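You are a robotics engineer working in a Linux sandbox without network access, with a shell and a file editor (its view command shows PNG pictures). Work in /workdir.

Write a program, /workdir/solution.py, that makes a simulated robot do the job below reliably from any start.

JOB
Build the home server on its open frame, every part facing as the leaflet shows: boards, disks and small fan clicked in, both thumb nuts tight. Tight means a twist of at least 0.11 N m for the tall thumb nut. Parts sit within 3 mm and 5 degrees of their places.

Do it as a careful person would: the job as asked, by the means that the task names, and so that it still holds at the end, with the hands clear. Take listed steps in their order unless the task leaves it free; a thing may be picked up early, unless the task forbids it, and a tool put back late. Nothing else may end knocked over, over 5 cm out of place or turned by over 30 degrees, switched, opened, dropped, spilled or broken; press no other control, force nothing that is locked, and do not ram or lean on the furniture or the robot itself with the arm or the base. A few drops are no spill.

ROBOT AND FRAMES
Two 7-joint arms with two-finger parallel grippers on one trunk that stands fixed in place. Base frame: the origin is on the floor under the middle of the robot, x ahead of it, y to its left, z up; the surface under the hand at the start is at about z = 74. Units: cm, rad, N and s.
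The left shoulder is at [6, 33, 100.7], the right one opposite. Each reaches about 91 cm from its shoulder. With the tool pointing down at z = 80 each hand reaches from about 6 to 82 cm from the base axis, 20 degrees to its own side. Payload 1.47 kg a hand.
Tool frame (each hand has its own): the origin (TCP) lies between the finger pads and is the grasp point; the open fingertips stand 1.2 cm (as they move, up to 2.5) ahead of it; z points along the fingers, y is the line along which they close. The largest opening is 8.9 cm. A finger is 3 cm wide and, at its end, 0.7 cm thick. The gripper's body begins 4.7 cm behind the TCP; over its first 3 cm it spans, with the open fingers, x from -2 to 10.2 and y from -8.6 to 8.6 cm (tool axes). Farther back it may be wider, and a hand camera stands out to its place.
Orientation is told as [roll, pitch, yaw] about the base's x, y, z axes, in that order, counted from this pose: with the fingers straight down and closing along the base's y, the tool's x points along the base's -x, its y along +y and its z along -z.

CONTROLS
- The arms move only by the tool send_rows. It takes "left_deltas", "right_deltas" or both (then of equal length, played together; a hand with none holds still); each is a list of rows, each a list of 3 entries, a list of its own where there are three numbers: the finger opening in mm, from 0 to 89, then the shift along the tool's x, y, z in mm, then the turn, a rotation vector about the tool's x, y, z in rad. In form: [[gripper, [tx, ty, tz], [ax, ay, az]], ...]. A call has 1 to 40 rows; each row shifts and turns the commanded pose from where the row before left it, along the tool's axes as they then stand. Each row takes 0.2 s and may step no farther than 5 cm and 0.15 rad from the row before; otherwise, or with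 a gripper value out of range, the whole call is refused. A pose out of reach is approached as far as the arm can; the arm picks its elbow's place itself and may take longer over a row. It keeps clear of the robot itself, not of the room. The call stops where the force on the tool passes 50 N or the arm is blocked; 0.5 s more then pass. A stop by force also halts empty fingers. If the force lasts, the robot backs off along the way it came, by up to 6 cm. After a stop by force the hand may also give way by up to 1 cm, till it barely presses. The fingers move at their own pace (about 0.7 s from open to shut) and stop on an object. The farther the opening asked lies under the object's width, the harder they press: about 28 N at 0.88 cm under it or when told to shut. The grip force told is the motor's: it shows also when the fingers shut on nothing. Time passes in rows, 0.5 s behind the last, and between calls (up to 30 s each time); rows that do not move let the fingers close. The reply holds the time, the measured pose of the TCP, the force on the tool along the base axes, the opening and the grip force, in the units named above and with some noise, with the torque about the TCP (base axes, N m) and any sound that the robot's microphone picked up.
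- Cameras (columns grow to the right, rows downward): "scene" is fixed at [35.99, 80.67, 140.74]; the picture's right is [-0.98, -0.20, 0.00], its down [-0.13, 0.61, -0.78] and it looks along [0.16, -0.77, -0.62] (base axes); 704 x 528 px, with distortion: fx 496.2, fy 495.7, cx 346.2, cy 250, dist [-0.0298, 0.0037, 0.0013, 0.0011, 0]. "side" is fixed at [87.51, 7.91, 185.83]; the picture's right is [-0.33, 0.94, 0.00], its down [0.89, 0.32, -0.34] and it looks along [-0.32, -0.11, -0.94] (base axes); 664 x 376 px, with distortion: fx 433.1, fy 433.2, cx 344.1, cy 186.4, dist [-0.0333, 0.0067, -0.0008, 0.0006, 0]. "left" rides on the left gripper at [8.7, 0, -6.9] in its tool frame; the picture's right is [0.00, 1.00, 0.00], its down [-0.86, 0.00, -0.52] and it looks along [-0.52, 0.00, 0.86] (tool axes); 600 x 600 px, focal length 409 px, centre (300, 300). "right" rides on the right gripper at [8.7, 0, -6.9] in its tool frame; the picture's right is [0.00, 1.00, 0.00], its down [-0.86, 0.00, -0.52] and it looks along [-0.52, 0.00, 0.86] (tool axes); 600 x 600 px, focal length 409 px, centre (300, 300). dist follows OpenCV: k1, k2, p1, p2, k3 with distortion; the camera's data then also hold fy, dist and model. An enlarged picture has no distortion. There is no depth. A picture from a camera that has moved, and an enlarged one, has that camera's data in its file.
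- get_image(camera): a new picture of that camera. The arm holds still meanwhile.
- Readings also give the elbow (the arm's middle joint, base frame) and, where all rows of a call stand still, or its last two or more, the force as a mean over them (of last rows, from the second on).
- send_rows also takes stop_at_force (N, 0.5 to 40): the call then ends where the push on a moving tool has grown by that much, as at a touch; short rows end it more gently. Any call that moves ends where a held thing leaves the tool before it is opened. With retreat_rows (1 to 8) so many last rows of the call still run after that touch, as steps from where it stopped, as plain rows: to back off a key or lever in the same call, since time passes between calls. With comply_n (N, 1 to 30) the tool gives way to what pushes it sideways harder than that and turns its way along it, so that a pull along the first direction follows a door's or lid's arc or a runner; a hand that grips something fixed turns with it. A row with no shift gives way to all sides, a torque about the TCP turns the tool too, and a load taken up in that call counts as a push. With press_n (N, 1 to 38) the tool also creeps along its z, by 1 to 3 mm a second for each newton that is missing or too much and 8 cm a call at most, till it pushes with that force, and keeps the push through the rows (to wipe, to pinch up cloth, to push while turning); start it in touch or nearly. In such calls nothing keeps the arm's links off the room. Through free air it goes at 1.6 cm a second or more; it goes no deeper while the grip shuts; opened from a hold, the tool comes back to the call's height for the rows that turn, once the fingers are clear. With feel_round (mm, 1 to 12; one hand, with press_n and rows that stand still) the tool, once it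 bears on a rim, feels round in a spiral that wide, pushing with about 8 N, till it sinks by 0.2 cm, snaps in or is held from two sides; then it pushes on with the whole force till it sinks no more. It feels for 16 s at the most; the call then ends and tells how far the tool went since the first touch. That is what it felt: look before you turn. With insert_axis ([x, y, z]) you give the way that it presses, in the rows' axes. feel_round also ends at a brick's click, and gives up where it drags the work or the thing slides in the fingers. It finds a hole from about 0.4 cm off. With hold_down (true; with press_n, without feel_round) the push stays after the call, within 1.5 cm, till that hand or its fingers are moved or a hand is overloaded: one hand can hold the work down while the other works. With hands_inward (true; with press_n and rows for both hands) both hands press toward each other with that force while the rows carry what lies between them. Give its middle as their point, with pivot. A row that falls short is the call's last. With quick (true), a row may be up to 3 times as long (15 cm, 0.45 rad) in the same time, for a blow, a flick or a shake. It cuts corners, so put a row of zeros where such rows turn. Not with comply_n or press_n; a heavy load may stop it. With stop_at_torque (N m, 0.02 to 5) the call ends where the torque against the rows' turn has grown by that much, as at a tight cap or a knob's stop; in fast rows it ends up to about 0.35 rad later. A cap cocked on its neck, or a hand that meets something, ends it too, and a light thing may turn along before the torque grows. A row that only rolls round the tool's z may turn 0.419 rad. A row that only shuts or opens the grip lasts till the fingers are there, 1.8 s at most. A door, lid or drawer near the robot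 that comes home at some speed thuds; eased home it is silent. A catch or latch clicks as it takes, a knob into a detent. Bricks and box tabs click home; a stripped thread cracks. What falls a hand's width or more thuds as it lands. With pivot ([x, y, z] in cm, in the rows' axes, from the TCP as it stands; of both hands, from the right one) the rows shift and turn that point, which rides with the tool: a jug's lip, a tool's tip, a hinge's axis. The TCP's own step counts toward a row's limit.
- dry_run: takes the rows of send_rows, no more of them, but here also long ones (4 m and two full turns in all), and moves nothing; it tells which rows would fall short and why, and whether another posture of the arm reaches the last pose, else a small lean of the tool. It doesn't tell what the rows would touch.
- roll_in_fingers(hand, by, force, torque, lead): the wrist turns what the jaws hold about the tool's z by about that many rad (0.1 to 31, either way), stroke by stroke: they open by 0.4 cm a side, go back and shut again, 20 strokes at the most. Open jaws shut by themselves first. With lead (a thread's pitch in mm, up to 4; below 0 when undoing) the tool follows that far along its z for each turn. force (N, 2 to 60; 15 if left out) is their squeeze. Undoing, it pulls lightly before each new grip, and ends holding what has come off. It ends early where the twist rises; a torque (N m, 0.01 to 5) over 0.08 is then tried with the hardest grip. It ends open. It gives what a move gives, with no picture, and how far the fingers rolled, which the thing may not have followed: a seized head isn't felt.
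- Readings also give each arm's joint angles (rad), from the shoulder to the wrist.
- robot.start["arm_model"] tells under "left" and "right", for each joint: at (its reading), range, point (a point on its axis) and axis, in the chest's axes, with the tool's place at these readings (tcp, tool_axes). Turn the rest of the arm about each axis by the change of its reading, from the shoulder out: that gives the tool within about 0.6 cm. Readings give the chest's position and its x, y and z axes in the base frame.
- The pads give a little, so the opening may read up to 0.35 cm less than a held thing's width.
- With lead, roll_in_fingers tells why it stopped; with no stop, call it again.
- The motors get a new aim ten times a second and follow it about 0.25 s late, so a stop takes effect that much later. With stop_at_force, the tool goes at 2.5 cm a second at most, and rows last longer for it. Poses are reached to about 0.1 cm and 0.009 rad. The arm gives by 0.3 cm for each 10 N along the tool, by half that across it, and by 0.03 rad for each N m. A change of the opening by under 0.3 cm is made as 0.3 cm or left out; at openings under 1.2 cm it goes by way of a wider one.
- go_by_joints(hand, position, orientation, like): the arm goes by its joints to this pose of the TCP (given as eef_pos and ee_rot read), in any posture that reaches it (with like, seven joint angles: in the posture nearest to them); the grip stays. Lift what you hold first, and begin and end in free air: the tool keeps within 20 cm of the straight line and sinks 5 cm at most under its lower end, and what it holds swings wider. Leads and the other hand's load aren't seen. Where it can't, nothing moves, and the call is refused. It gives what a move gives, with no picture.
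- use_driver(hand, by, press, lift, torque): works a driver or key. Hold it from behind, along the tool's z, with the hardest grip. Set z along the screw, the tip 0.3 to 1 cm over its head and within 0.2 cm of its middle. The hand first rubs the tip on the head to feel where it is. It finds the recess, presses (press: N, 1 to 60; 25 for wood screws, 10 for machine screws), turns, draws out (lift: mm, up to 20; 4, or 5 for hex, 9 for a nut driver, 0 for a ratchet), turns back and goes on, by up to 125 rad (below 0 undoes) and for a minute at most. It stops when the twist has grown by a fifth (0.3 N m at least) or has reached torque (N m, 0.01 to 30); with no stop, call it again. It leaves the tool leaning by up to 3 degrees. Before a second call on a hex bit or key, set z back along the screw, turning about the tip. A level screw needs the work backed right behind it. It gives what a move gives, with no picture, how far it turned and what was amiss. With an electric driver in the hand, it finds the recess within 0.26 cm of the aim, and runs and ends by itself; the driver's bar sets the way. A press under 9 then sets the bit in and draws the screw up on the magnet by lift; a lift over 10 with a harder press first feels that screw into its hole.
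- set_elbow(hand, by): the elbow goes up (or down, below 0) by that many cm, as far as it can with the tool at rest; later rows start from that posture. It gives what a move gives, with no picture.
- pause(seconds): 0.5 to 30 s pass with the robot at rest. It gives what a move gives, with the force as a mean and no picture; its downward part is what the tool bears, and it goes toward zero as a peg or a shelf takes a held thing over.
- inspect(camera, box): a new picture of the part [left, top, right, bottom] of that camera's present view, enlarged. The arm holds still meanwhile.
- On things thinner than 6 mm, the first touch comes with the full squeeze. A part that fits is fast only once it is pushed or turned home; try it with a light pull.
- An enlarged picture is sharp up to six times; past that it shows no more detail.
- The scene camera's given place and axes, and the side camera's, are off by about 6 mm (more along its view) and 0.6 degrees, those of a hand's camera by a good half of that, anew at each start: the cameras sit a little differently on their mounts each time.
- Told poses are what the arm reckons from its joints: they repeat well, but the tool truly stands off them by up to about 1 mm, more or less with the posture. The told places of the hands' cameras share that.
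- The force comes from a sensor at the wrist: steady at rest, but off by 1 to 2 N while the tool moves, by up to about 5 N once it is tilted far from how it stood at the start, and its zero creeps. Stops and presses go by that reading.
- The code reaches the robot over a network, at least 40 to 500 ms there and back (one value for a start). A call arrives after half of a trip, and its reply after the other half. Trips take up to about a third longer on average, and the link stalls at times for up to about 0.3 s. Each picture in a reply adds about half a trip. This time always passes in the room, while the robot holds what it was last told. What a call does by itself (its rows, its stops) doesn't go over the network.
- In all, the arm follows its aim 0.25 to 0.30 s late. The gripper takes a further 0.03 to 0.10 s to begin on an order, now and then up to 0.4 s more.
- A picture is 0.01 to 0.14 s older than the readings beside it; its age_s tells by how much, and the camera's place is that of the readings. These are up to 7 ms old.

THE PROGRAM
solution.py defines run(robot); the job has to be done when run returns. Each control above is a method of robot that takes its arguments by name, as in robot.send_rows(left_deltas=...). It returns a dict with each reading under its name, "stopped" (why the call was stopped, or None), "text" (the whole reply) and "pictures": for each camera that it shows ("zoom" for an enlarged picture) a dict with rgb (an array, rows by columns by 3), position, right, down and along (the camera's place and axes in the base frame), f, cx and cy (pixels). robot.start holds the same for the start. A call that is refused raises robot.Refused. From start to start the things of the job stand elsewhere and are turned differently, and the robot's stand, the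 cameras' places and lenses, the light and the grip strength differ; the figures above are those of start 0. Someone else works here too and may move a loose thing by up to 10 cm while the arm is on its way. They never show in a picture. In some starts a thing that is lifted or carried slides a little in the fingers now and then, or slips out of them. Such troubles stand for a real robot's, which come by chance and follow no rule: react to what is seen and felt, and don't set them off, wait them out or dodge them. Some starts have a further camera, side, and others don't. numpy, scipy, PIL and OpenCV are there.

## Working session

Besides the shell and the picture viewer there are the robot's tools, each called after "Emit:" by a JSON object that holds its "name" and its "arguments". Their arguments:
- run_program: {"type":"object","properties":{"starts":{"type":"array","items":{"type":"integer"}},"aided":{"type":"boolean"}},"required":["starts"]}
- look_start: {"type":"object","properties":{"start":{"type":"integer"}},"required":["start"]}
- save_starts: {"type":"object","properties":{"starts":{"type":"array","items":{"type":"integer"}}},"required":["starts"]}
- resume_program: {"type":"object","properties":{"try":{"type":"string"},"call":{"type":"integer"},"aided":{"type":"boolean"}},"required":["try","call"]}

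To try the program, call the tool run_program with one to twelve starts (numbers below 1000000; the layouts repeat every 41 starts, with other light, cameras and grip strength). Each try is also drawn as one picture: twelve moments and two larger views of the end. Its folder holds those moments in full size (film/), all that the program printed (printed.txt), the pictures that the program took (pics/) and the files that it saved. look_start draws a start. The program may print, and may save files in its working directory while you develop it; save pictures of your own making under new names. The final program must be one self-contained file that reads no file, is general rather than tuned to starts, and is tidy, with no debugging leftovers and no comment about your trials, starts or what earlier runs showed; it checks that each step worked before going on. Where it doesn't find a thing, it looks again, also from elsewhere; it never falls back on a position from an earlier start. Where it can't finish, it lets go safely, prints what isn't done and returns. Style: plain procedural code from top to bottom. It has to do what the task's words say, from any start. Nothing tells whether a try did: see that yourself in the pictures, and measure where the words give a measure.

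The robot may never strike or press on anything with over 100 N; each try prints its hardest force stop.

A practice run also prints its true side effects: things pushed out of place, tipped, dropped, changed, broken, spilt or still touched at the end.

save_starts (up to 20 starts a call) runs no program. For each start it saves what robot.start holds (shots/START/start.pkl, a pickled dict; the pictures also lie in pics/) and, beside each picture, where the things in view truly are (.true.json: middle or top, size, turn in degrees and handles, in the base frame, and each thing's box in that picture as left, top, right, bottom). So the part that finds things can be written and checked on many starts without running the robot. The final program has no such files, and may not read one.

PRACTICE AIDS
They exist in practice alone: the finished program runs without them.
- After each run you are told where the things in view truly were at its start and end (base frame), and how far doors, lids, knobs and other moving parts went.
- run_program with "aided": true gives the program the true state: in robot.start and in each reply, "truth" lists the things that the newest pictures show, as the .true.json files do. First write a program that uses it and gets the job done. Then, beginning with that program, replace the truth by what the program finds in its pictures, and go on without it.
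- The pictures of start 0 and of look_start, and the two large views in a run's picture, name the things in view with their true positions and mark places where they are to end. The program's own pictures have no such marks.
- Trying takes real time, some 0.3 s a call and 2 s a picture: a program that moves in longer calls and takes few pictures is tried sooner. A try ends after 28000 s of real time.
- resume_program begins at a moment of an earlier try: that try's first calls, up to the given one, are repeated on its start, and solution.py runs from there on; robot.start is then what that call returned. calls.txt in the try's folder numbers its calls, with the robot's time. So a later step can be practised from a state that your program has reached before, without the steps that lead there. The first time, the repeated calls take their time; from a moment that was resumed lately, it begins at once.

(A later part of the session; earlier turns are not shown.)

```bash
cd /workdir/runs && grep -v "CHECK\|found\| grip \|plan" 013_start1/log.txt | cut -c1-125 | sed 's/ in hand / ih /; s/\([ (-]\)0\./\1./g'
```

```text
37 74 mount right [0.2  .34 .27] [-3.97  .43 10.76] [58.2  9.1 75.7] yaw -91.9 tilt .0
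50 98 mount left [-.25  .25  .18] [-.42  5.57 -.49] [58.2  9.2 75.7] yaw -91.6 tilt .0
52 132 see board .92 424 1 [65.9  39.7  77.12] yaw -80.5 tilt .3 moved (.02 .00 .00 | -.3 .2 -.2)
59 141 ih board .89 150 (.00 .00 -.01 | -.1 .1 .3) 2.41
62 147 ih board .91 149 (-.01 .01 .00 | .0 .1 .1) 2.41
62 147 server 1.0 14 (.00 -.00 -.00 | -.0 -.0 -.0)
64 150 ih board .86 150 (-.01 .00 .01 | .0 -.0 -.0) 2.41
64 150 server 1.0 12 (-.02 .00 .00 | -.0 .0 -.0)
66 152 lined (-.04 -.01 1.18 | .1 .1 .2) [-.1 -.6 -3.1]
67 156 touch (-.02 -.03 .18 | -.3 -.0 -.3) [-.1 -.5 -2.1]
68 157 pressed 10 (.01 -.00 .17 | -.1 -.3 -.4) [-2.  .  6.] 0
78 175 tip (-.00 -.01 .20 | .0 .2 -.1) [-.1 -.2  .2] [-. -. -1.]
79 176 pressed 12 (.03 -.05 .18 | -.1 -.3 -.1) [-.5 -.6 10.2] 0
80 178 pressed 22 (.02 -.06 .16 | -.2 -.6 -.1) [-3.5  .8 21.5] 0
81 180 pressed 30 (-.04 -.03 .06 | -.3 -1.0 -.1) [-4.1  1.4 29.2] 1
83 182 SEATED board .88 455 (-.01 -.04 .08 | -.0 -.1 .1) 1
87 188 see processor .94 117 1 [52.26 33.96 75.36] yaw -96.6 tilt .1 moved (.04 .03 .00 | .0 .1 -.0)
93 196 ih processor 1.0 67 (-.00 .00 -.01 | -.1 -.3 .2) 4.0
98 205 ih processor 1.0 62 (-.01 .00 -.00 | -.0 -.1 .1) 4.0
98 205 server .88 242 (.02 -.06 .00 | -.0 -.0 .3)
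100 208 ih processor 1.0 67 (-.01 -.00 .00 | .0 -.0 -.0) 4.0
100 208 server .87 215 (-.02 -.01 .00 | -.0 -.0 -.1)
100 208 lined (-.04 -.03 .78 | .1 -.0 -.1) [ .1 -.4 -.2]
101 211 touch (-.05 .02 -.00 | .1 .0 .4) [ .2 -.5  .2]
102 213 pressed 10 (-.04 .02 -.02 | -.3 .0 .2) [-2.   .8  9. ] 0
105 217 SEATED processor 1.0 111 (-.01 .01 -.12 | -.7 -.1 .2) 0
109 224 see memory .84 31 1 [ 46.35 -15.14  76.3 ] yaw 96.6 tilt .0 moved (.00 .04 -.00 | .0 .0 .0)
116 233 ih memory .0 8 (.00 .00 .00 | -.0 .0 .0) .72
121 244 ih memory .0 11 (.00 .00 .00 | -.0 .0 .0) .68
121 244 server .9 695 (-.01 .04 .00 | -.0 .0 -.0)
123 246 ih memory .0 11 (.00 .00 .00 | .0 -.0 -.0) .68
123 246 server .88 542 (.01 .02 .00 | -.0 -.0 -.1)
123 246 lined (.01 -.00 1.11 | -.1 -.0 .2) [ .1 -.3  .1]
124 250 touch (-.04 .02 .18 | -.1 .1 -.3) [ .5 -.5  .1]
125 252 pressed 10 (-.03 .08 .17 | .1 -.0 -.3) [-1.8 -.1  8.7] 0
133 265 tip (-.03 -.01 .21 | .1 -.0 .2) [-.1 -.4  .4] [-. -. -1.]
134 266 pressed 12 (-.01 -.05 .19 | -.0 -.2 .3) [-3.8  1.2 12.5] 0
135 268 pressed 22 (.01 -.01 .18 | -.1 -.1 .3) [-2.   1.1 20.4] 0
136 270 pressed 30 (-.03 -.00 .16 | -.3 -.5 .4) [-2.   1.3 28.9] 0
137 271 pressed 38 (-.00 .01 .06 | -.1 -.1 .3) [-2.4  1.  36.4] 1
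139 273 SEATED memory 1.0 15 (.00 .00 .00 | .0 .1 -.2) 1
143 280 see memory .7 32 5 [ 47.26 -19.25  76.3 ] yaw 96.6 tilt .0 moved (.46 .08 .00 | -.0 .0 .2)
150 290 ih memory .0 11 (.00 .00 .00 | .0 .0 .0) .72
155 301 ih memory .0 11 (.00 .00 .00 | -.0 .0 -.0) .68
155 301 server .85 749 (.04 -.00 .00 | -.0 .0 -.1)
157 304 ih memory .0 11 (.00 .00 .00 | -.0 .0 .0) .68
157 304 server .81 550 (-.00 -.01 .00 | -.0 .0 -.1)
157 304 lined (-.01 -.03 1.12 | -.1 .1 -.0) [ .2 -.1 -.5]
158 307 touch (-.02 .13 .61 | .5 .2 .0) [ .2 -.2  .1]
159 320 felt (.00 -.34 .18 | 2.7 .3 -.4) [ .9 -.3  .8]
160 322 pressed 10 (.00 -.27 .14 | 2.4 .5 -.2) [0.8 .7 8.2] 0
166 332 tip (-.02 -.05 .21 | -.0 -.1 -.1) [ .1 -.4  .3] [-. -. -1.]
167 334 pressed 12 (.03 -.07 .19 | .1 -.3 .0) [-1.8  .8 11.4] 0
168 336 pressed 22 (.05 -.09 .18 | .2 -.1 .0) [-3.   1.9 20.8] 0
169 337 pressed 30 (.04 -.12 .17 | .4 -.2 .0) [-3.1  2.1 28.4] 0
170 339 pressed 38 (-.02 -.07 .06 | .3 -.3 .0) [-1.3  1.3 35.8] 1
172 341 SEATED memory .8 15 (-.00 .00 -.00 | .0 -.0 -.1) 1
176 348 see cooler .95 177 1 [52.05 56.14 75.78] yaw 90.4 tilt .1 moved (.05 .07 .00 | .0 -.1 -.0)
182 356 ih cooler .86 88 (-.05 -.02 -.02 | .0 .0 -.1) 5.6
187 366 ih cooler .83 70 (-.00 -.00 -.01 | .0 .1 -.0) 5.6
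187 366 server .91 453 (.00 .03 .00 | .0 -.0 -.1)
189 369 ih cooler .81 85 (.14 .03 -.04 | .0 -.5 -.2) 5.6
189 369 server .9 262 (-.01 -.00 .00 | -.0 -.0 -.0)
191 372 lined (-.03 .02 1.90 | .0 -.0 -.1) [ .2 -.2 -2.2]
192 376 touch (-.04 -.03 .13 | -.3 -.0 -.1) [ .7 -.4 -2.1]
193 378 pressed 10 (.02 .12 .11 | .2 -.1 -.1) [ 1.1 -.5  4.8] 0
196 382 SEATED cooler .89 209 (.02 .02 .12 | 1.0 .0 -.3) 0
199 388 see nut .91 107 1 [40.38 -7.05 74.82] yaw -149.7 tilt 90.0 moved (-.01 -.03 -.00 | .0 .0 .4)
206 397 ih nut .97 67 (.01 .03 -.01 | -.1 .0 .4) 1.68
213 409 ih nut .0 0 (.00 .00 .00 | -.0 .0 -.0) 1.68
215 414 down nut (.03 -.02 .04 | -.0 .1 .1) [ .2 -.3  .9]
221 423 see nut .94 70 1 [41.57  .03 76.1 ] yaw 90.0 tilt .2 moved (.04 .05 -.00 | .2 -.1 -.1)
227 431 ih nut .95 39 (-.08 -.02 .01 | .0 -.3 .0) 1.6
232 442 ih nut .97 38 (.09 -.00 -.00 | -.0 .2 -.0) 1.6
232 442 server .82 344 (.01 .01 .00 | .0 .0 .1)
234 445 ih nut 1.0 30 (-.04 -.00 .00 | .0 -.0 .0) 1.6
234 445 server .87 293 (.00 .01 .00 | .0 .0 .0)
236 448 lined (-.01 -.05 1.78 | .1 -.0 -.2) [-.1 -.4  .1]
237 452 touch (-.03 .01 .41 | .1 -.0 -.2) [-.2 -.1  .4]
238 514 rolled (.03 .11 .13 | .1 -1.0 89.7) None
239 588 rolled (-.06 .07 -.03 | .9 .4 -135.8) the twist at the wrist rose to the torque asked for
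242 591 SEATED nut .92 48 (-.01 .02 -.02 | -.2 .0 -.0) 0
245 598 see nut .94 88 1 [42.39 45.69 74.82] yaw -152.0 tilt 89.8 moved (-.26 -.10 -.01 | .2 .1 -3.9)
252 606 ih nut 1.0 12 (.02 -.01 .02 | .0 .3 -.0) 1.68
258 618 ih nut .92 12 (.02 -.00 .02 | .0 .3 -.0) 1.68
260 623 down nut (-.00 .06 .04 | .1 -.4 -.0) [ .3 -.2  .7]
267 633 see nut .96 70 1 [41.5   2.43 76.1 ] yaw 30.4 tilt .3 moved (.04 -.02 -.00 | .1 -.2 .3)
272 639 ih nut .63 41 (-.06 .01 .01 | -.0 -.2 -.0) 1.64
277 650 ih nut .98 41 (.08 -.00 -.01 | -.0 .2 -.0) 1.64
277 650 server .91 518 (-.01 .04 .00 | -.0 -.0 .2)
279 653 ih nut 1.0 31 (-.02 -.01 -.00 | -.0 .0 -.0) 1.64
279 653 server .91 349 (-.03 -.02 .00 | -.0 -.0 -.0)
280 655 lined (-.05 -.00 1.74 | .1 .0 .1) [-.1 -.6 -.4]
281 658 touch (-.01 .03 .41 | -.1 .4 .1) [ .3 -.8  .3]
282 720 rolled (-.03 .06 .12 | .8 .0 99.4) None
283 796 rolled (-.17 -.00 -.07 | -1.1 .3 -136.6) the twist at the wrist rose to the torque asked for
286 799 SEATED nut 1.0 41 (-.00 .00 .01 | .1 .0 -.0) 0
289 806 see small fan 1.0 83 1 [41.92 54.68 74.71] yaw 24.4 tilt .0 moved (.02 .05 .00 | .0 .0 -.1)
296 815 ih small fan 1.0 76 (.02 -.02 -.02 | .0 -.0 .0) 5.01
301 824 ih small fan .77 69 (.01 .00 -.01 | -.0 -.0 .0) 5.01
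301 824 server .9 403 (.02 .00 .00 | -.0 -.0 .0)
303 826 ih small fan .74 61 (.02 .01 -.01 | -.0 -.0 -.1) 5.01
303 826 server .9 390 (-.01 .00 .00 | -.0 -.0 -.0)
303 826 lined (.02 .03 .94 | -.0 -.2 .1) [ .  -.2 -.1]
304 830 touch (.00 .06 .25 | .0 -.0 .1) [-.2 -.3  .8]
305 832 pressed 10 (.00 .09 .24 | .4 -.1 .0) [-1.9 -.3  9. ] 0
311 842 tip (.02 -.03 .23 | -.3 -.1 .1) [ .1 -.1  .4] [-. -. -1.]
312 844 pressed 12 (.04 -.05 .21 | -.1 -.2 .1) [-2.7  .8 11.7] 0
313 846 pressed 22 (.04 -.05 .20 | -.1 -.3 .1) [-4.   1.5 21.9] 0
314 847 pressed 30 (-.01 -.02 .08 | -.3 -.5 .1) [-2.1  .3 28.2] 1
316 850 SEATED small fan .85 60 (-.00 .02 .11 | -.0 -.0 -.0) 1
320 858 see card .97 275 1 [ 70.99 -39.34  74.8 ] yaw 136.7 tilt 90.6 moved (.05 .06 -.06 | .7 -.4 .2)
327 868 ih card .86 156 (.09 .02 .03 | -.2 -.2 .1) 5.6
334 882 ih card .98 154 (-.04 -.00 .03 | -.3 -.0 .3) 5.6
336 887 down card (.02 .06 .23 | .0 -.1 .0) [-.1  .3  .6]
344 902 see card .96 171 1 [41.64  .14 78.55] yaw 166.2 tilt 90.1 moved (.11 .10 .01 | -.1 -.1 .4)
351 912 ih card 1.0 127 (-.05 .00 -.01 | -.0 .1 -.1) 1.2
356 923 ih card .95 133 (.01 .00 -.01 | .0 .1 -.1) 1.2
356 923 server .87 282 (-.03 .01 -.00 | -.0 -.0 .2)
358 926 ih card .95 133 (.00 .00 -.01 | .0 .1 -.0) 1.2
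358 926 server .86 277 (.01 .04 -.00 | -.0 -.0 .2)
360 929 lined (.03 -.01 .97 | .1 -.1 .2) [0.3 .3 . ]
361 932 touch (-.03 .01 .08 | .1 .1 .2) [0.3 .5 1. ]
362 933 pressed 10 (-.03 .02 .07 | .1 .2 -.0) [-1.4  .6  9.2] 0
369 946 tip (-.02 -.03 .18 | .0 .2 -.1) [ .  -.1  .6] [-. -. -1.]
370 947 pressed 12 (.01 -.04 .14 | -.0 -.1 -.0) [-3.1  .8 12.6] 0
371 949 pressed 22 (.02 -.03 .11 | -.1 -.6 -.0) [-3.8  1.5 22. ] 0
372 951 pressed 30 (-.05 .01 .04 | -.0 -.8 .0) [-3.7  2.  29.3] 1
374 953 SEATED card .95 120 (-.08 -.01 .08 | -.2 .2 .1) 1
377 959 see disk 1.0 50 1 [ 48.24 -31.82  78.1 ] yaw 96.4 tilt .0 moved (.13 -.04 .00 | .0 -.0 -.9)
384 968 ih disk 1.0 24 (.00 .01 .00 | -.1 -.0 -.0) .68
389 978 ih disk 1.0 27 (.08 .03 -.00 | -.1 .1 .2) .68
389 978 server .91 750 (.01 -.02 .00 | .0 .0 -.2)
391 981 ih disk .96 52 (-.10 -.03 .00 | .1 .0 -.0) .68
391 981 server .89 611 (-.02 -.01 .00 | .0 -.0 .0)
393 984 lined (.04 .07 2.71 | .1 .1 -.2) [ .3  .2 -.9]
394 990 touch (.01 .15 .12 | .4 -.3 .3) [-.4  .1  .2]
395 991 pressed 10 (-.00 .12 .03 | .3 -.1 .3) [-2.  -1.4  8.3] 1
398 995 SEATED disk .93 28 (-.00 .00 .01 | -.0 .1 .2) 1
400 1000 see disk 1.0 50 1 [ 47.74 -27.64  78.1 ] yaw 96.5 tilt .0 moved (.04 -.06 .00 | .0 -.0 .1)
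405 1007 ih disk 1.0 24 (.00 .00 -.00 | -.0 -.0 -.0) .68
410 1016 ih disk .96 51 (-.08 .01 .01 | .0 -.0 .0) .68
410 1016 server .9 611 (-.01 .01 .00 | .0 .0 .1)
412 1019 ih disk .96 55 (-.00 .00 .01 | .0 .1 -.0) .68
412 1019 server .84 450 (-.00 -.01 .00 | .0 .0 .0)
413 1021 lined (-.03 -.01 2.74 | .2 .2 -.1) [ .4  .4 -.7]
414 1024 touch (.01 .11 1.93 | .3 .1 -.1) [ 1.7 -.3 -1.3]
415 1026 pressed 10 (-.02 .14 .34 | .5 .2 -.2) [3.3 .1 . ] 0
421 1036 tip (.03 .02 .15 | -.1 -.1 -.1) [0.3 .3 . ] [-. -. -1.]
422 1037 pressed 12 (.05 .02 .04 | .3 -.3 -.1) [-2.6 -1.1 11.3] 1
424 1040 SEATED disk .88 17 (-.01 .00 .00 | .0 .3 -.3) 1
426 1046 see power supply .93 28 1 [ 68.2  -13.37  78.08] yaw -94.9 tilt .1 moved (.00 .05 .00 | -.0 -.1 -.3)
432 1054 ih power supply .89 55 (.07 .00 -.04 | .0 -.0 .1) 4.04
435 1060 ih power supply .67 54 (-.01 .01 -.01 | -.0 -.0 .1) 4.04
435 1060 server .74 125 (-.08 -.24 -.00 | .0 -.0 -.9)
437 1062 ih power supply .73 55 (.02 -.01 -.01 | -.0 .2 -.1) 4.04
437 1062 server .66 80 (-.01 -.05 -.00 | .0 .0 -.1)
439 1065 lined (-.02 -.03 2.05 | -.0 .3 -.3) [ .2  .2 -6.7]
440 1067 touch (.03 -.02 1.59 | -.1 -.1 -.2) [ .6  .3 -5.1]
441 1070 felt (.07 .43 .96 | -.9 -.2 .7) [ 2.4  .3 -5.4]
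442 1072 pressed 10 (.03 .53 .27 | -.2 -.2 .9) [-3.6 -2.9  2.4] 0
445 1076 SEATED power supply .75 118 (.02 .00 -.01 | -.1 -.2 -.1) 0
447 1078 see large fan 1.0 120 1 [ 73.46 -23.81  78.  ] yaw 65.3 tilt .2 moved (.03 .15 -.00 | .1 .1 .0)
454 1087 ih large fan 1.0 46 (.03 .00 -.01 | .1 .1 -.1) 2.52
457 1095 ih large fan 1.0 46 (-.01 .00 .00 | .0 -.0 -.0) 2.48
457 1095 server .9 149 (.07 .13 .00 | .0 -.0 -.1)
459 1098 ih large fan 1.0 46 (-.00 -.00 .00 | .0 -.0 -.0) 2.48
459 1098 server .74 213 (-.02 -.02 .00 | .0 .0 .2)
459 1098 lined (.01 -.01 3.06 | -.0 -.0 .1) [ .7  .2 -1.3]
460 1105 touch (-.02 .05 -.02 | .0 .0 .1) [0.1 .3 1.7]
461 1107 pressed 10 (-.01 .03 -.02 | -.1 -.0 .1) [-1.4 -.7  8.6] 0
464 1111 SEATED large fan 1.0 77 (.00 .00 -.04 | .3 .1 -.1) 0
466 1114 see large fan .93 120 1 [ 60.18 -23.32  78.  ] yaw 101.5 tilt .2 moved (.01 .03 .00 | -.1 .2 .2)
472 1122 ih large fan 1.0 64 (-.00 .01 -.02 | .0 -.2 .2) 2.52
477 1130 ih large fan .97 63 (-.01 -.01 .00 | .1 -.0 -.0) 2.48
477 1130 server .77 689 (-.02 .01 .00 | .0 -.0 .1)
479 1133 ih large fan .97 60 (-.00 -.00 -.01 | .0 -.1 .0) 2.48
479 1133 server .73 460 (.05 -.03 .00 | .0 -.0 .2)
481 1136 lined (.01 -.09 3.11 | -.1 -.2 .2) [ .  -.2 -1.5]
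482 1143 touch (-.05 .01 .06 | .0 -.1 .2) [ .2  .2 -.6]
483 1145 pressed 10 (-.03 -.03 .05 | .1 -.2 -.1) [-4.3 -2.6 10.2] 0
486 1150 SEATED large fan .9 73 (-.00 -.01 .01 | .4 .3 .2) 0
```

```bash
cd /workdir/runs && grep "roll_in" 013_start1/calls.log | sed 's/left joints allow[^/]*\///' | cut -c1-700; tail -3 013_start7/calls.log | cut -c1-200; tail -3 013_start26/calls.log | cut -c1-200; grep -B1 -A22 "plan memory" 013_start26/log.txt | cut -c1-130 | sed 's/\([ (-]\)0\./\1./g' | grep -v CHECK | head -44
```

```text
238 513.9 roll_in_fingers left {'by': 25, 'force': 20, 'torque': 0.16, 'lead': 1.0} [54.06, 15.16, 83.2] [0.2, -0.1, -0.2] [0.02, 0.04, 0.01] 2.52 None | fingers rolled: 20.42 / strokes: 7
239 587.6 roll_in_fingers left {'by': 25, 'force': 20, 'torque': 0.16, 'lead': 1.0} [54.05, 15.17, 83.04] [-0.1, -0.4, 0.1] [0.06, -0.01, 0.02] 2.56 the twist at the wrist rose to the torque asked for | fingers rolled: 17.506 / strokes: 8 / stopped: the twist at the wrist rose to the torque asked for
282 719.6 roll_in_fingers left {'by': 25, 'force': 20, 'torque': 0.16, 'lead': 1.0} [62.63, 14.89, 83.15] [0.1, -0.6, -0.1] [0.09, 0.03, 0.02] 2.52 None | fingers rolled: 20.246 / strokes: 7
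283 796.0 roll_in_fingers left {'by': 25, 'force': 20, 'torque': 0.16, 'lead': 1.0} [62.64, 14.95, 82.96] [0.1, -0.4, -0.2] [0.06, 0.02, 0.02] 2.56 the twist at the wrist rose to the torque asked for | fingers rolled: 17.506 / strokes: 8 / stopped: the twist at the wrist rose to the torque asked for
207 376.0 inspect left {'box': [205, 288, 389, 472]} None None None None None | 3.26 times; it has an f, cx and cy of its own
208 379.2 send_rows left {'left_deltas': 11} [40.04, 54.42, 84.17] [0.0, 0.2, -0.4] [-0.01, 0.0, 0.0] 1.68 None | left joints allow a turn about the tool's z of: [3.316, -3.665]
209 380.4 send_rows left {'left_deltas': 2} [40.05, 54.45, 87.69] [-0.2, 0.3, -0.6] [-0.05, 0.0, 0.02] 1.68 None | left joints allow a turn about the tool's z of: [3.316, -2.967]
232 523.5 send_rows left {'left_deltas': 11} [52.44, 40.76, 84.16] [0.1, -0.5, 0.0] [0.08, 0.01, 0.03] 1.68 None | left joints allow a turn about the tool's z of: [1.745, -4.363]
233 524.8 send_rows left {'left_deltas': 3} [52.43, 40.74, 90.6] [0.4, 0.0, -0.6] [0.05, 0.04, 0.04] 1.68 None | left joints allow a turn about the tool's z of: [1.571, -4.363]
234 526.3 go_by_joints left {'position': [49.02, 26.17, 89.1], 'orientation': [-0.48, -0.15, 1.53]} [49.04, 26.09, 89.17] [0.1, 0.2, -0.5] [0.0, -0.02, 0.0] 1.68 None | 
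106 196 plan memory .0 left (array([ .,  ., -1.]), array([0.  , .  , 4.47]), .7) [59.53  7.62 75.86]
110 203 see memory .84 51 1 [ 48.35 -13.35  76.3 ] yaw 89.3 tilt .0 moved (.02 -.03 .00 | .0 .0 -.6)
116 211 grip memory .7 .72
117 211 in hand memory .88 33 (-.04 .03 -.00 | -.0 -.1 .3) .72
122 220 in hand memory .89 35 (-.02 -.01 .00 | -.0 -.0 -.0) .68
122 220 server .87 727 (-.02 .00 .00 | -.0 .0 .1)
124 222 in hand memory .92 39 (-.05 -.00 -.00 | .0 -.0 -.1) .68
124 222 server .84 593 (.05 -.02 .00 | -.0 .0 -.1)
125 224 lined (.01 .01 1.10 | .0 .1 .0) [ .   .1 -.2]
126 226 touch (.00 -.05 .78 | .0 .1 .0) [-.9  .1  .2]
127 235 felt (-.04 -.18 .48 | .7 .0 -.6) [0.3 .2 .2]
128 236 pressed 10 (.02 -.09 .45 | 1.0 -.0 -.5) [-.5  .9  8.4] 0
135 246 tip (.01 -.02 .22 | .0 -.1 .0) [0.  .2 .6] [ .  . -1.]
136 248 pressed 12 (.05 -.13 .20 | -.0 -.3 .0) [-3.   1.2 11.5] 0
137 249 pressed 22 (.06 -.08 .18 | -.2 -.1 .0) [-2.5  1.5 19.9] 0
138 251 pressed 30 (.01 -.04 .05 | -.1 -.1 -.1) [-3.6  2.4 27.9] 1
140 253 SEATED memory .97 35 (.01 .05 -.02 | .2 .2 -.1) 1
140 253 plan memory 1.7 left (array([ .,  ., -1.]), array([0.  , .  , 4.95]), .7) [59.7   5.28 75.86]
144 259 see memory 1.0 32 1 [ 48.27 -17.49  76.3 ] yaw 89.3 tilt .0 moved (.00 .03 .00 | .0 .0 -.4)
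149 266 grip memory .7 .72
150 266 in hand memory 1.0 29 (-.05 .04 -.00 | -.1 -.1 .4) .72
154 277 TROUBLE memory the memory slipped out of the fingers
156 280 plan cooler .1 left (array([ .,  ., -1.]), array([0.  , .  , 3.82]), 5.6) [60.19 13.23 76.76]
159 284 see cooler .8 186 1 [42.   23.43 75.78] yaw -172.9 tilt .2 moved (-.14 -.05 .00 | -.2 .0 .3)
165 291 grip cooler 5.56 5.6
166 291 in hand cooler .79 86 (-.04 .04 -.03 | .0 -.2 -.1) 5.6
171 299 in hand cooler .77 74 (-.00 .00 -.01 | .1 .0 -.0) 5.6
171 299 server .86 389 (.04 -.03 -.00 | .0 .0 -.1)
173 301 in hand cooler .78 89 (.17 -.02 -.05 | .0 -.5 .0) 5.6
173 301 server .88 286 (.02 .02 .00 | .0 .0 -.1)
174 303 lined (-.02 -.06 1.90 | -.3 .2 -.2) [-.3  .1 -2.3]
175 307 touch (-.03 -.04 .15 | -.3 -.1 .4) [-.2 -.2 -2. ]
176 308 pressed 10 (.05 .11 .14 | -.2 -.2 .4) [-.3  .   6.1] 0
179 312 SEATED cooler .8 209 (-.02 .03 .07 | .4 1.2 .5) 0
179 312 plan nut 5.2 left (array([ .  , -.87, -.5 ]), array([0.  , 2.34, 3.82]), 1.6) [42.1 -2.7 74. ]
182 318 see nut .76 111 1 [61.75 31.16 74.82] yaw -32.1 tilt 90.0 moved (.06 -.20 .00 | .0 -.0 -2.9)
187 324 grip nut 1.64 1.68
188 324 in hand nut .93 68 (-.04 .02 -.00 | .0 -.0 -.2) 1.68
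```

```bash
cd /workdir && ls && ls dev src runs && wc -l src/* && cat src/10_geometry* src/20_models*
```

```text
dev
pics
runs
shots
solution.py
src
start0
view
dev:
aid.py
base.py
build.py
ed.py
f1.py
fake.py
lib.py
load.py
mm.py
mont.py
p1.py
p2.py
refine.py
spy.py
t1.py
t10.py
t11.py
t2.py
t3.py
t4.py
t5.py
t6.py
t7.py
t8.py
t9.py
tab.py
tri.py
x1.py
x2.py

runs:
002_start1
004_start0
005_start0
006_start0
007_start0
008_start1
009_start1
009_start2
009_start20
010_start1
010_start2
010_start9
011_start0
011_start10
011_start13
011_start22
011_start24
011_start8
012_start1
012_start20
012_start26
013_start1
013_start26
013_start7

src:
10_geometry.py
20_models.py
30_fit.py
35_search.py
40_kinematics.py
45_clearance.py
50_motion.py
55_looking.py
60_grips.py
65_planning.py
70_seats.py
80_survey.py
85_handling.py
   64 src/10_geometry.py
  187 src/20_models.py
  155 src/30_fit.py
  135 src/35_search.py
   61 src/40_kinematics.py
   33 src/45_clearance.py
  171 src/50_motion.py
   83 src/55_looking.py
  112 src/60_grips.py
  109 src/65_planning.py
   19 src/70_seats.py
  115 src/80_survey.py
  218 src/85_handling.py
 1462 total
import itertools

import cv2
import numpy as np
from scipy.spatial.transform import Rotation

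# ---------------------------------------------------------------- geometry
# Lengths are in cm. A pose is a 4 x 4 matrix.

TABLE = 74.0
UP = np.array([0.0, 0.0, 1.0])


def unit(v):
    return v / np.maximum(np.linalg.norm(v, axis=-1, keepdims=True), 1e-9)


def pose(position=(0, 0, 0), axes=None):
    T = np.eye(4)
    T[:3, 3] = position
    if axes is not None:
        T[:3, :3] = axes
    return T


def shift(x, y, z):
    return pose((x, y, z))


def turn(x, y, z):
    """The pose that only turns, by this rotation vector."""
    return pose(axes=cv2.Rodrigues(np.array([x, y, z], float))[0])


def inverse(T):
    return np.linalg.inv(T)


def apply(T, points):
    return np.asarray(points, float) @ T[:3, :3].T + T[:3, 3]


def rotation_vector(T):
    return Rotation.from_matrix(T[:3, :3]).as_rotvec()


def difference(A, B):
    """Distance and angle between two poses."""
    cosine = (np.sum(A[:3, :3] * B[:3, :3]) - 1) / 2
    return np.linalg.norm(A[:3, 3] - B[:3, 3]), np.arccos(np.clip(cosine, -1, 1))


def blend(A, B, share):
    step = turn(*share * rotation_vector(inverse(A) @ B))
    return pose(A[:3, 3] + share * (B[:3, 3] - A[:3, 3]), (A @ step)[:3, :3])


def raised(T, height):
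    return shift(0, 0, height) @ T


def wrapped(angle):
    return (angle + np.pi) % (2 * np.pi) - np.pi


# ---------------------------------------------------------------- the shapes of the things
# Each thing is a set of boxes and upright cylinders. Its axes are those that it has in the
# finished server: x to the right and y to the back in the leaflet's view from above.

# A material's look is told against the table's: red over green, yellow over blue and brightness
# (see opponent), each with its spread.
LOOKS = {
    'table': ((0, 0, -0.04), (0.05, 0.07, 0.22)), 'white': ((0.15, 0.2, 0.2), (0.06, 0.07, 0.1)),
    'black': ((0.14, 0.19, -0.55), (0.09, 0.1, 0.24)), 'green': ((-0.16, 0.2, -0.35), (0.14, 0.1, 0.28)),
    'teal': ((-0.38, -0.16, -0.22), (0.16, 0.12, 0.25)), 'red': ((0.85, 0.6, -0.4), (0.3, 0.2, 0.35)),
    'blue': ((-0.08, -0.38, -0.35), (0.12, 0.2, 0.3)), 'copper': ((0.56, 0.88, -0.38), (0.2, 0.33, 0.35)),
    'yellow': ((0.31, 1.35, -0.04), (0.1, 0.45, 0.22)), 'brass': ((0.29, 0.9, -0.1), (0.12, 0.4, 0.28)),
    'cream': ((0.17, 0.29, 0.17), (0.06, 0.08, 0.15)), 'grey': ((0.13, 0.18, -0.02), (0.06, 0.07, 0.13)),
    'pink': ((0.47, 0.3, 0.1), (0.1, 0.1, 0.2)), 'paper': ((0.17, 0.27, 0.1), (0.07, 0.1, 0.2)),
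    'metal': ((0.14, 0.2, 0.08), (0.07, 0.09, 0.27)), 'unknown': ((0, 0, 0), (9, 9, 9)),
}
TABLE_LOOK = np.array([-0.15, -0.18, 2.44])
MATERIALS = list(LOOKS)
METAL, UNKNOWN = MATERIALS.index('metal'), MATERIALS.index('unknown')
COLOURS, COLOUR_SPREADS = np.array(list(LOOKS.values()), np.float32).transpose(1, 0, 2)


def box(material, x, y, z, bevel=0.0):
    """Each of x, y is a (from, to) range or a half width."""
    x, y = [(-a, a) if np.isscalar(a) else sorted(a) for a in (x, y)]
    return [(MATERIALS.index(material), (x[0], y[0], z[0]), (x[1], y[1], z[1]), False, bevel)]


def cylinder(material, x, y, radius, z):
    return [(MATERIALS.index(material), (x - radius, y - radius, z[0]), (x + radius, y + radius, z[1]), True, 0.0)]


def mark(material, x, y, z):
    """A patch of colour on a face, whose outline is not exact."""
    return box(material, x, y, (z - 0.02, z + 0.01), None)


def guides(x, y, half_x, half_y, z, cheek, wall=0.3):
    """Two U-shaped guides that take the ends of a part; the halves are their outer measures."""
    solids = []
    for end in (-1, 1):
        for side in (-1, 1):
            if half_x > half_y:
                solids += box('black', (x + end * half_x, x + end * (half_x - cheek)),
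                              (y + side * half_y, y + side * (half_y - wall)), z)
            else:
                solids += box('black', (x + side * half_x, x + side * (half_x - wall)),
                              (y + end * half_y, y + end * (half_y - cheek)), z)
        if half_x > half_y:
            solids += box('black', (x + end * half_x, x + end * (half_x - wall)), (y - half_y, y + half_y), z)
        else:
            solids += box('black', (x - half_x, x + half_x), (y + end * half_y, y + end * (half_y - wall)), z)
    return solids


def edge_samples(solids, spacing):
    """Points along all edges: place, direction, both face normals, rounding radius and solid."""
    rows = []
    for index, (material, low, high, is_round, bevel) in enumerate(solids):
        if material == UNKNOWN or bevel is None:
            continue
        low, high = np.array(low, float), np.array(high, float)
        middle, half = (low + high) / 2, (high - low) / 2

        def along(axis):
            reach = half[axis] - bevel - 0.1
            count = int(min(2 * reach / spacing + 1, 24)) if reach > 0 else 0
            return [np.eye(3)[axis] * reach * ((2 * k + 1) / count - 1) for k in range(count)]

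        if is_round:
            count = int(np.clip(6.3 * half[0] / spacing, 12, 28))
            for angle in np.arange(count) * 2 * np.pi / count:
                out = np.array([np.cos(angle), np.sin(angle), 0])
                for end in (-UP, UP):
                    rows.append(np.r_[middle + half * (out + end), np.cross(UP, out), out, end, 0, index])
            for step in along(2):
                for way in (-UP, UP):
                    rows.append(np.r_[middle + step, way, np.zeros(6), half[0], index])
            continue
        for axis in range(3):
            for first in np.eye(3)[(axis + 1) % 3] * [[-1], [1]]:
                for second in np.eye(3)[(axis + 2) % 3] * [[-1], [1]]:
                    corner = middle + (half - bevel) * (first + second)
                    rows += [np.r_[corner + step, np.eye(3)[axis], first, second, bevel, index]
                             for step in along(axis)]
    return np.array(rows)


def shape(solids, spacing=None):
    material, low, high, is_round, _ = [np.array(column) for column in zip(*solids)]
    return dict(material=material, low=low.astype(float), high=high.astype(float), round=is_round,
                middle=(low.min(0) + high.max(0)) / 2, half=(high.max(0) - low.min(0)) / 2,
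                edges=edge_samples(solids, spacing) if spacing else None)


BOARD_HOLES = [(-7.8, -7.8), (7.8, -7.8), (-5.0, 7.8), (2.8, 7.8)]
PLATE = 0.8
BOARD_AT = (-5.0, -2.2, 1.6)
STUDS = [(-0.8, -2.1), (-0.8, 6.5)]


def frame_solids():
    solids = box('white', 16.5, 11.25, (0.3, PLATE), 0.1) + box('unknown', 15, 10, (0, 0.3))
    for x, y in BOARD_HOLES:
        solids += cylinder('brass', x + BOARD_AT[0], y + BOARD_AT[1], 0.4, (PLATE, BOARD_AT[2]))
    for x in (-10.0, 0.0):
        solids += guides(x, 9.3, 4.35, 1.6, (PLATE, 3.4), 1.1)
    for x in (6.0, 8.8):
        solids += guides(x, -2.5, 0.7, 5.35, (PLATE, 3.0), 1.1)
    return solids + guides(13.8, -2.5, 2.4, 7.9, (PLATE, 2.4), 1.5, 0.35)


def board_solids():
    solids = box('green', 8.5, 8.5, (0, 0.16)) + box('metal', (-8.5, -6.1), (-4.45, 6.75), (0.16, 3.35), 0.08)
    solids += box('cream', (-3.1, 1.5), (-0.1, 4.5), (0.16, 0.46))
    for x in (-3.13, 1.53):
        for y in (-0.13, 4.53):
            inward_x, inward_y = np.sign(-0.8 - x), np.sign(2.2 - y)
            solids += box('cream', (x, x + 0.9 * inward_x), (y, y + 0.3 * inward_y), (0.46, 0.86))
            solids += box('cream', (x, x + 0.3 * inward_x), (y, y + 0.9 * inward_y), (0.46, 0.86))
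    for x in (4.7, 7.1):
        solids += box('black', (x - 0.4, x + 0.4), (-5.6, 8.0), (0.16, 0.86))
    solids += box('cream', (-4.8, 1.8), (-7.0, -6.2), (0.16, 0.86))
    solids += box('black', (-5.0, 2.5), (-5.0, -3.6), (0.16, 0.56)) + box('black', (4.5, 6.6), (-8.0, -6.6), (0.16, 0.46))
    for x, y in STUDS:
        solids += cylinder('black', x, y, 0.6, (0.16, 1.7)) + cylinder('metal', x, y, 0.2, (1.7, 3.1))
    return solids + box('unknown', (-5.7, -5.1), (-2.3, 6.0), (0.16, 0.95))


SHAPES = {
    'frame': shape(frame_solids(), 0.35),
    'board': shape(board_solids(), 0.3),
    'processor': shape(box('green', 2.0, 2.0, (0, 0.2)) + box('metal', 1.93, 1.93, (0.2, 0.7), 0.08)
                       + mark('yellow', (-1.8, -1.0), (-1.8, -1.0), 0.7), 0.15),
    'memory': shape(box('red', 0.35, 6.65, (0.6, 3.4), 0.08) + box('brass', 0.08, 6.5, (0, 0.6)), 0.15),
    'cooler': shape(box('copper', 2.75, 2.55, (0.8, 3.2)) + box('metal', 0.8, 5.1, (0.6, 0.78))
                    + box('unknown', 1.8, 1.8, (0, 0.6)) + box('black', (2.55, 2.8), 1.5, (3.2, 3.55))
                    + box('black', (-2.8, -2.55), 1.5, (3.2, 3.55)), 0.15),
    'nut': shape(cylinder('metal', 0, 0, 0.74, (0, 0.2)) + cylinder('metal', 0, 0, 0.45, (0.2, 2.8))
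                 + cylinder('metal', 0, 0, 0.82, (2.8, 4.2)), 0.1),
    'small fan': shape(box('black', 2.5, 2.5, (0, 1.4)) + mark('copper', 1.6, 1.6, 1.4)
                       + mark('black', 0.75, 0.75, 1.401), 0.15),
    'card': shape(box('teal', 4.5, 0.08, (0.6, 5.6)) + box('brass', 3.0, 0.1, (0, 0.6))
                  + box('black', (-1.8, 2.4), 0.62, (2.2, 5.4)) + box('metal', (-4.5, -2.8), 0.75, (2.4, 4.0))
                  + box('metal', (-4.6, -4.5), 0.9, (1.0, 6.6)), 0.15),
    'disk': shape(box('blue', 0.35, 5.0, (0, 7.0), 0.1), 0.2),
    'power supply': shape(box('grey', 2.0, 7.5, (0, 8.15), 0.1) + box('yellow', 1.4, (-6.85, -4.05), (8.15, 8.16)), 0.2),
    'large fan': shape(box('black', 4.0, 1.25, (0, 8.0)), 0.2),
    'leaflet': shape(box('paper', 21.0, (0, 0.3), (0.5, 30.3)), 1.0),
    'leaflet foot': shape(box('paper', 21.0, (0, 0.3), (0.5, 9.0)), 1.0),
    'holder': shape(box('black', 10.0, 7.5, (0, 0.6), 0.12) + box('black', 0.45, 2.8, (0.6, 2.0))
                    + sum((guides(x, 0, 0.7, 7.0, (0.6, 2.4), 1.45) for x in (-8.4, -4.2)), [])
                    + sum((guides(x, 0, 0.7, 5.35, (0.6, 2.4), 1.45) for x in (4.2, 8.4)), []), 0.4),
}
SYMMETRY = {'memory': 2, 'cooler': 2, 'small fan': 4, 'disk': 2, 'large fan': 2, 'nut': 12}


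def fingertip(opening):
    """How far the fingertips stand ahead of the TCP: they swing on a parallelogram."""
    return np.sqrt(5.5 ** 2 - (opening / 2 - 0.9) ** 2) - 3.0


def hand_shape(opening, swell=0.0):
    tip, inner = fingertip(opening), opening / 2
    solids = (box('unknown', 2.7, 5.1, (-8.0, -4.7)) + box('unknown', (-5.7, 3.8), 5.4, (-17.0, -8.0))
              + box('unknown', (7.3, 11.0), 1.6, (-9.8, -6.3)) + box('unknown', (3.8, 7.3), 0.8, (-12.5, -7.8)))
    for side in (-1, 1):
        for width, start, thick, z in [(1.6, 0, 0.7, (tip - 1.0, tip)), (1.6, 0, 1.3, (tip - 4.0, tip - 1.0)),
                                       (1.6, 0.2, 3.2, (tip - 5.4, tip - 4.0)),
                                       (1.2, 0.2, min(5.3, 8.6 - inner), (-8.0, tip - 5.4))]:
            solids += box('unknown', width + swell, (side * (inner + start - swell), side * (inner + thick + swell)),
                          (z[0], z[1] + swell))
    return shape(solids)


def thing(kind, T=None, own_shape=None):
    return dict(kind=kind, shape=own_shape or SHAPES[kind], T=T, mounted=[])


def corners_of(item):
    return apply(item['T'], corners(item['shape']))


def middle_of(item):
    return apply(item['T'], item['shape']['middle'])
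```

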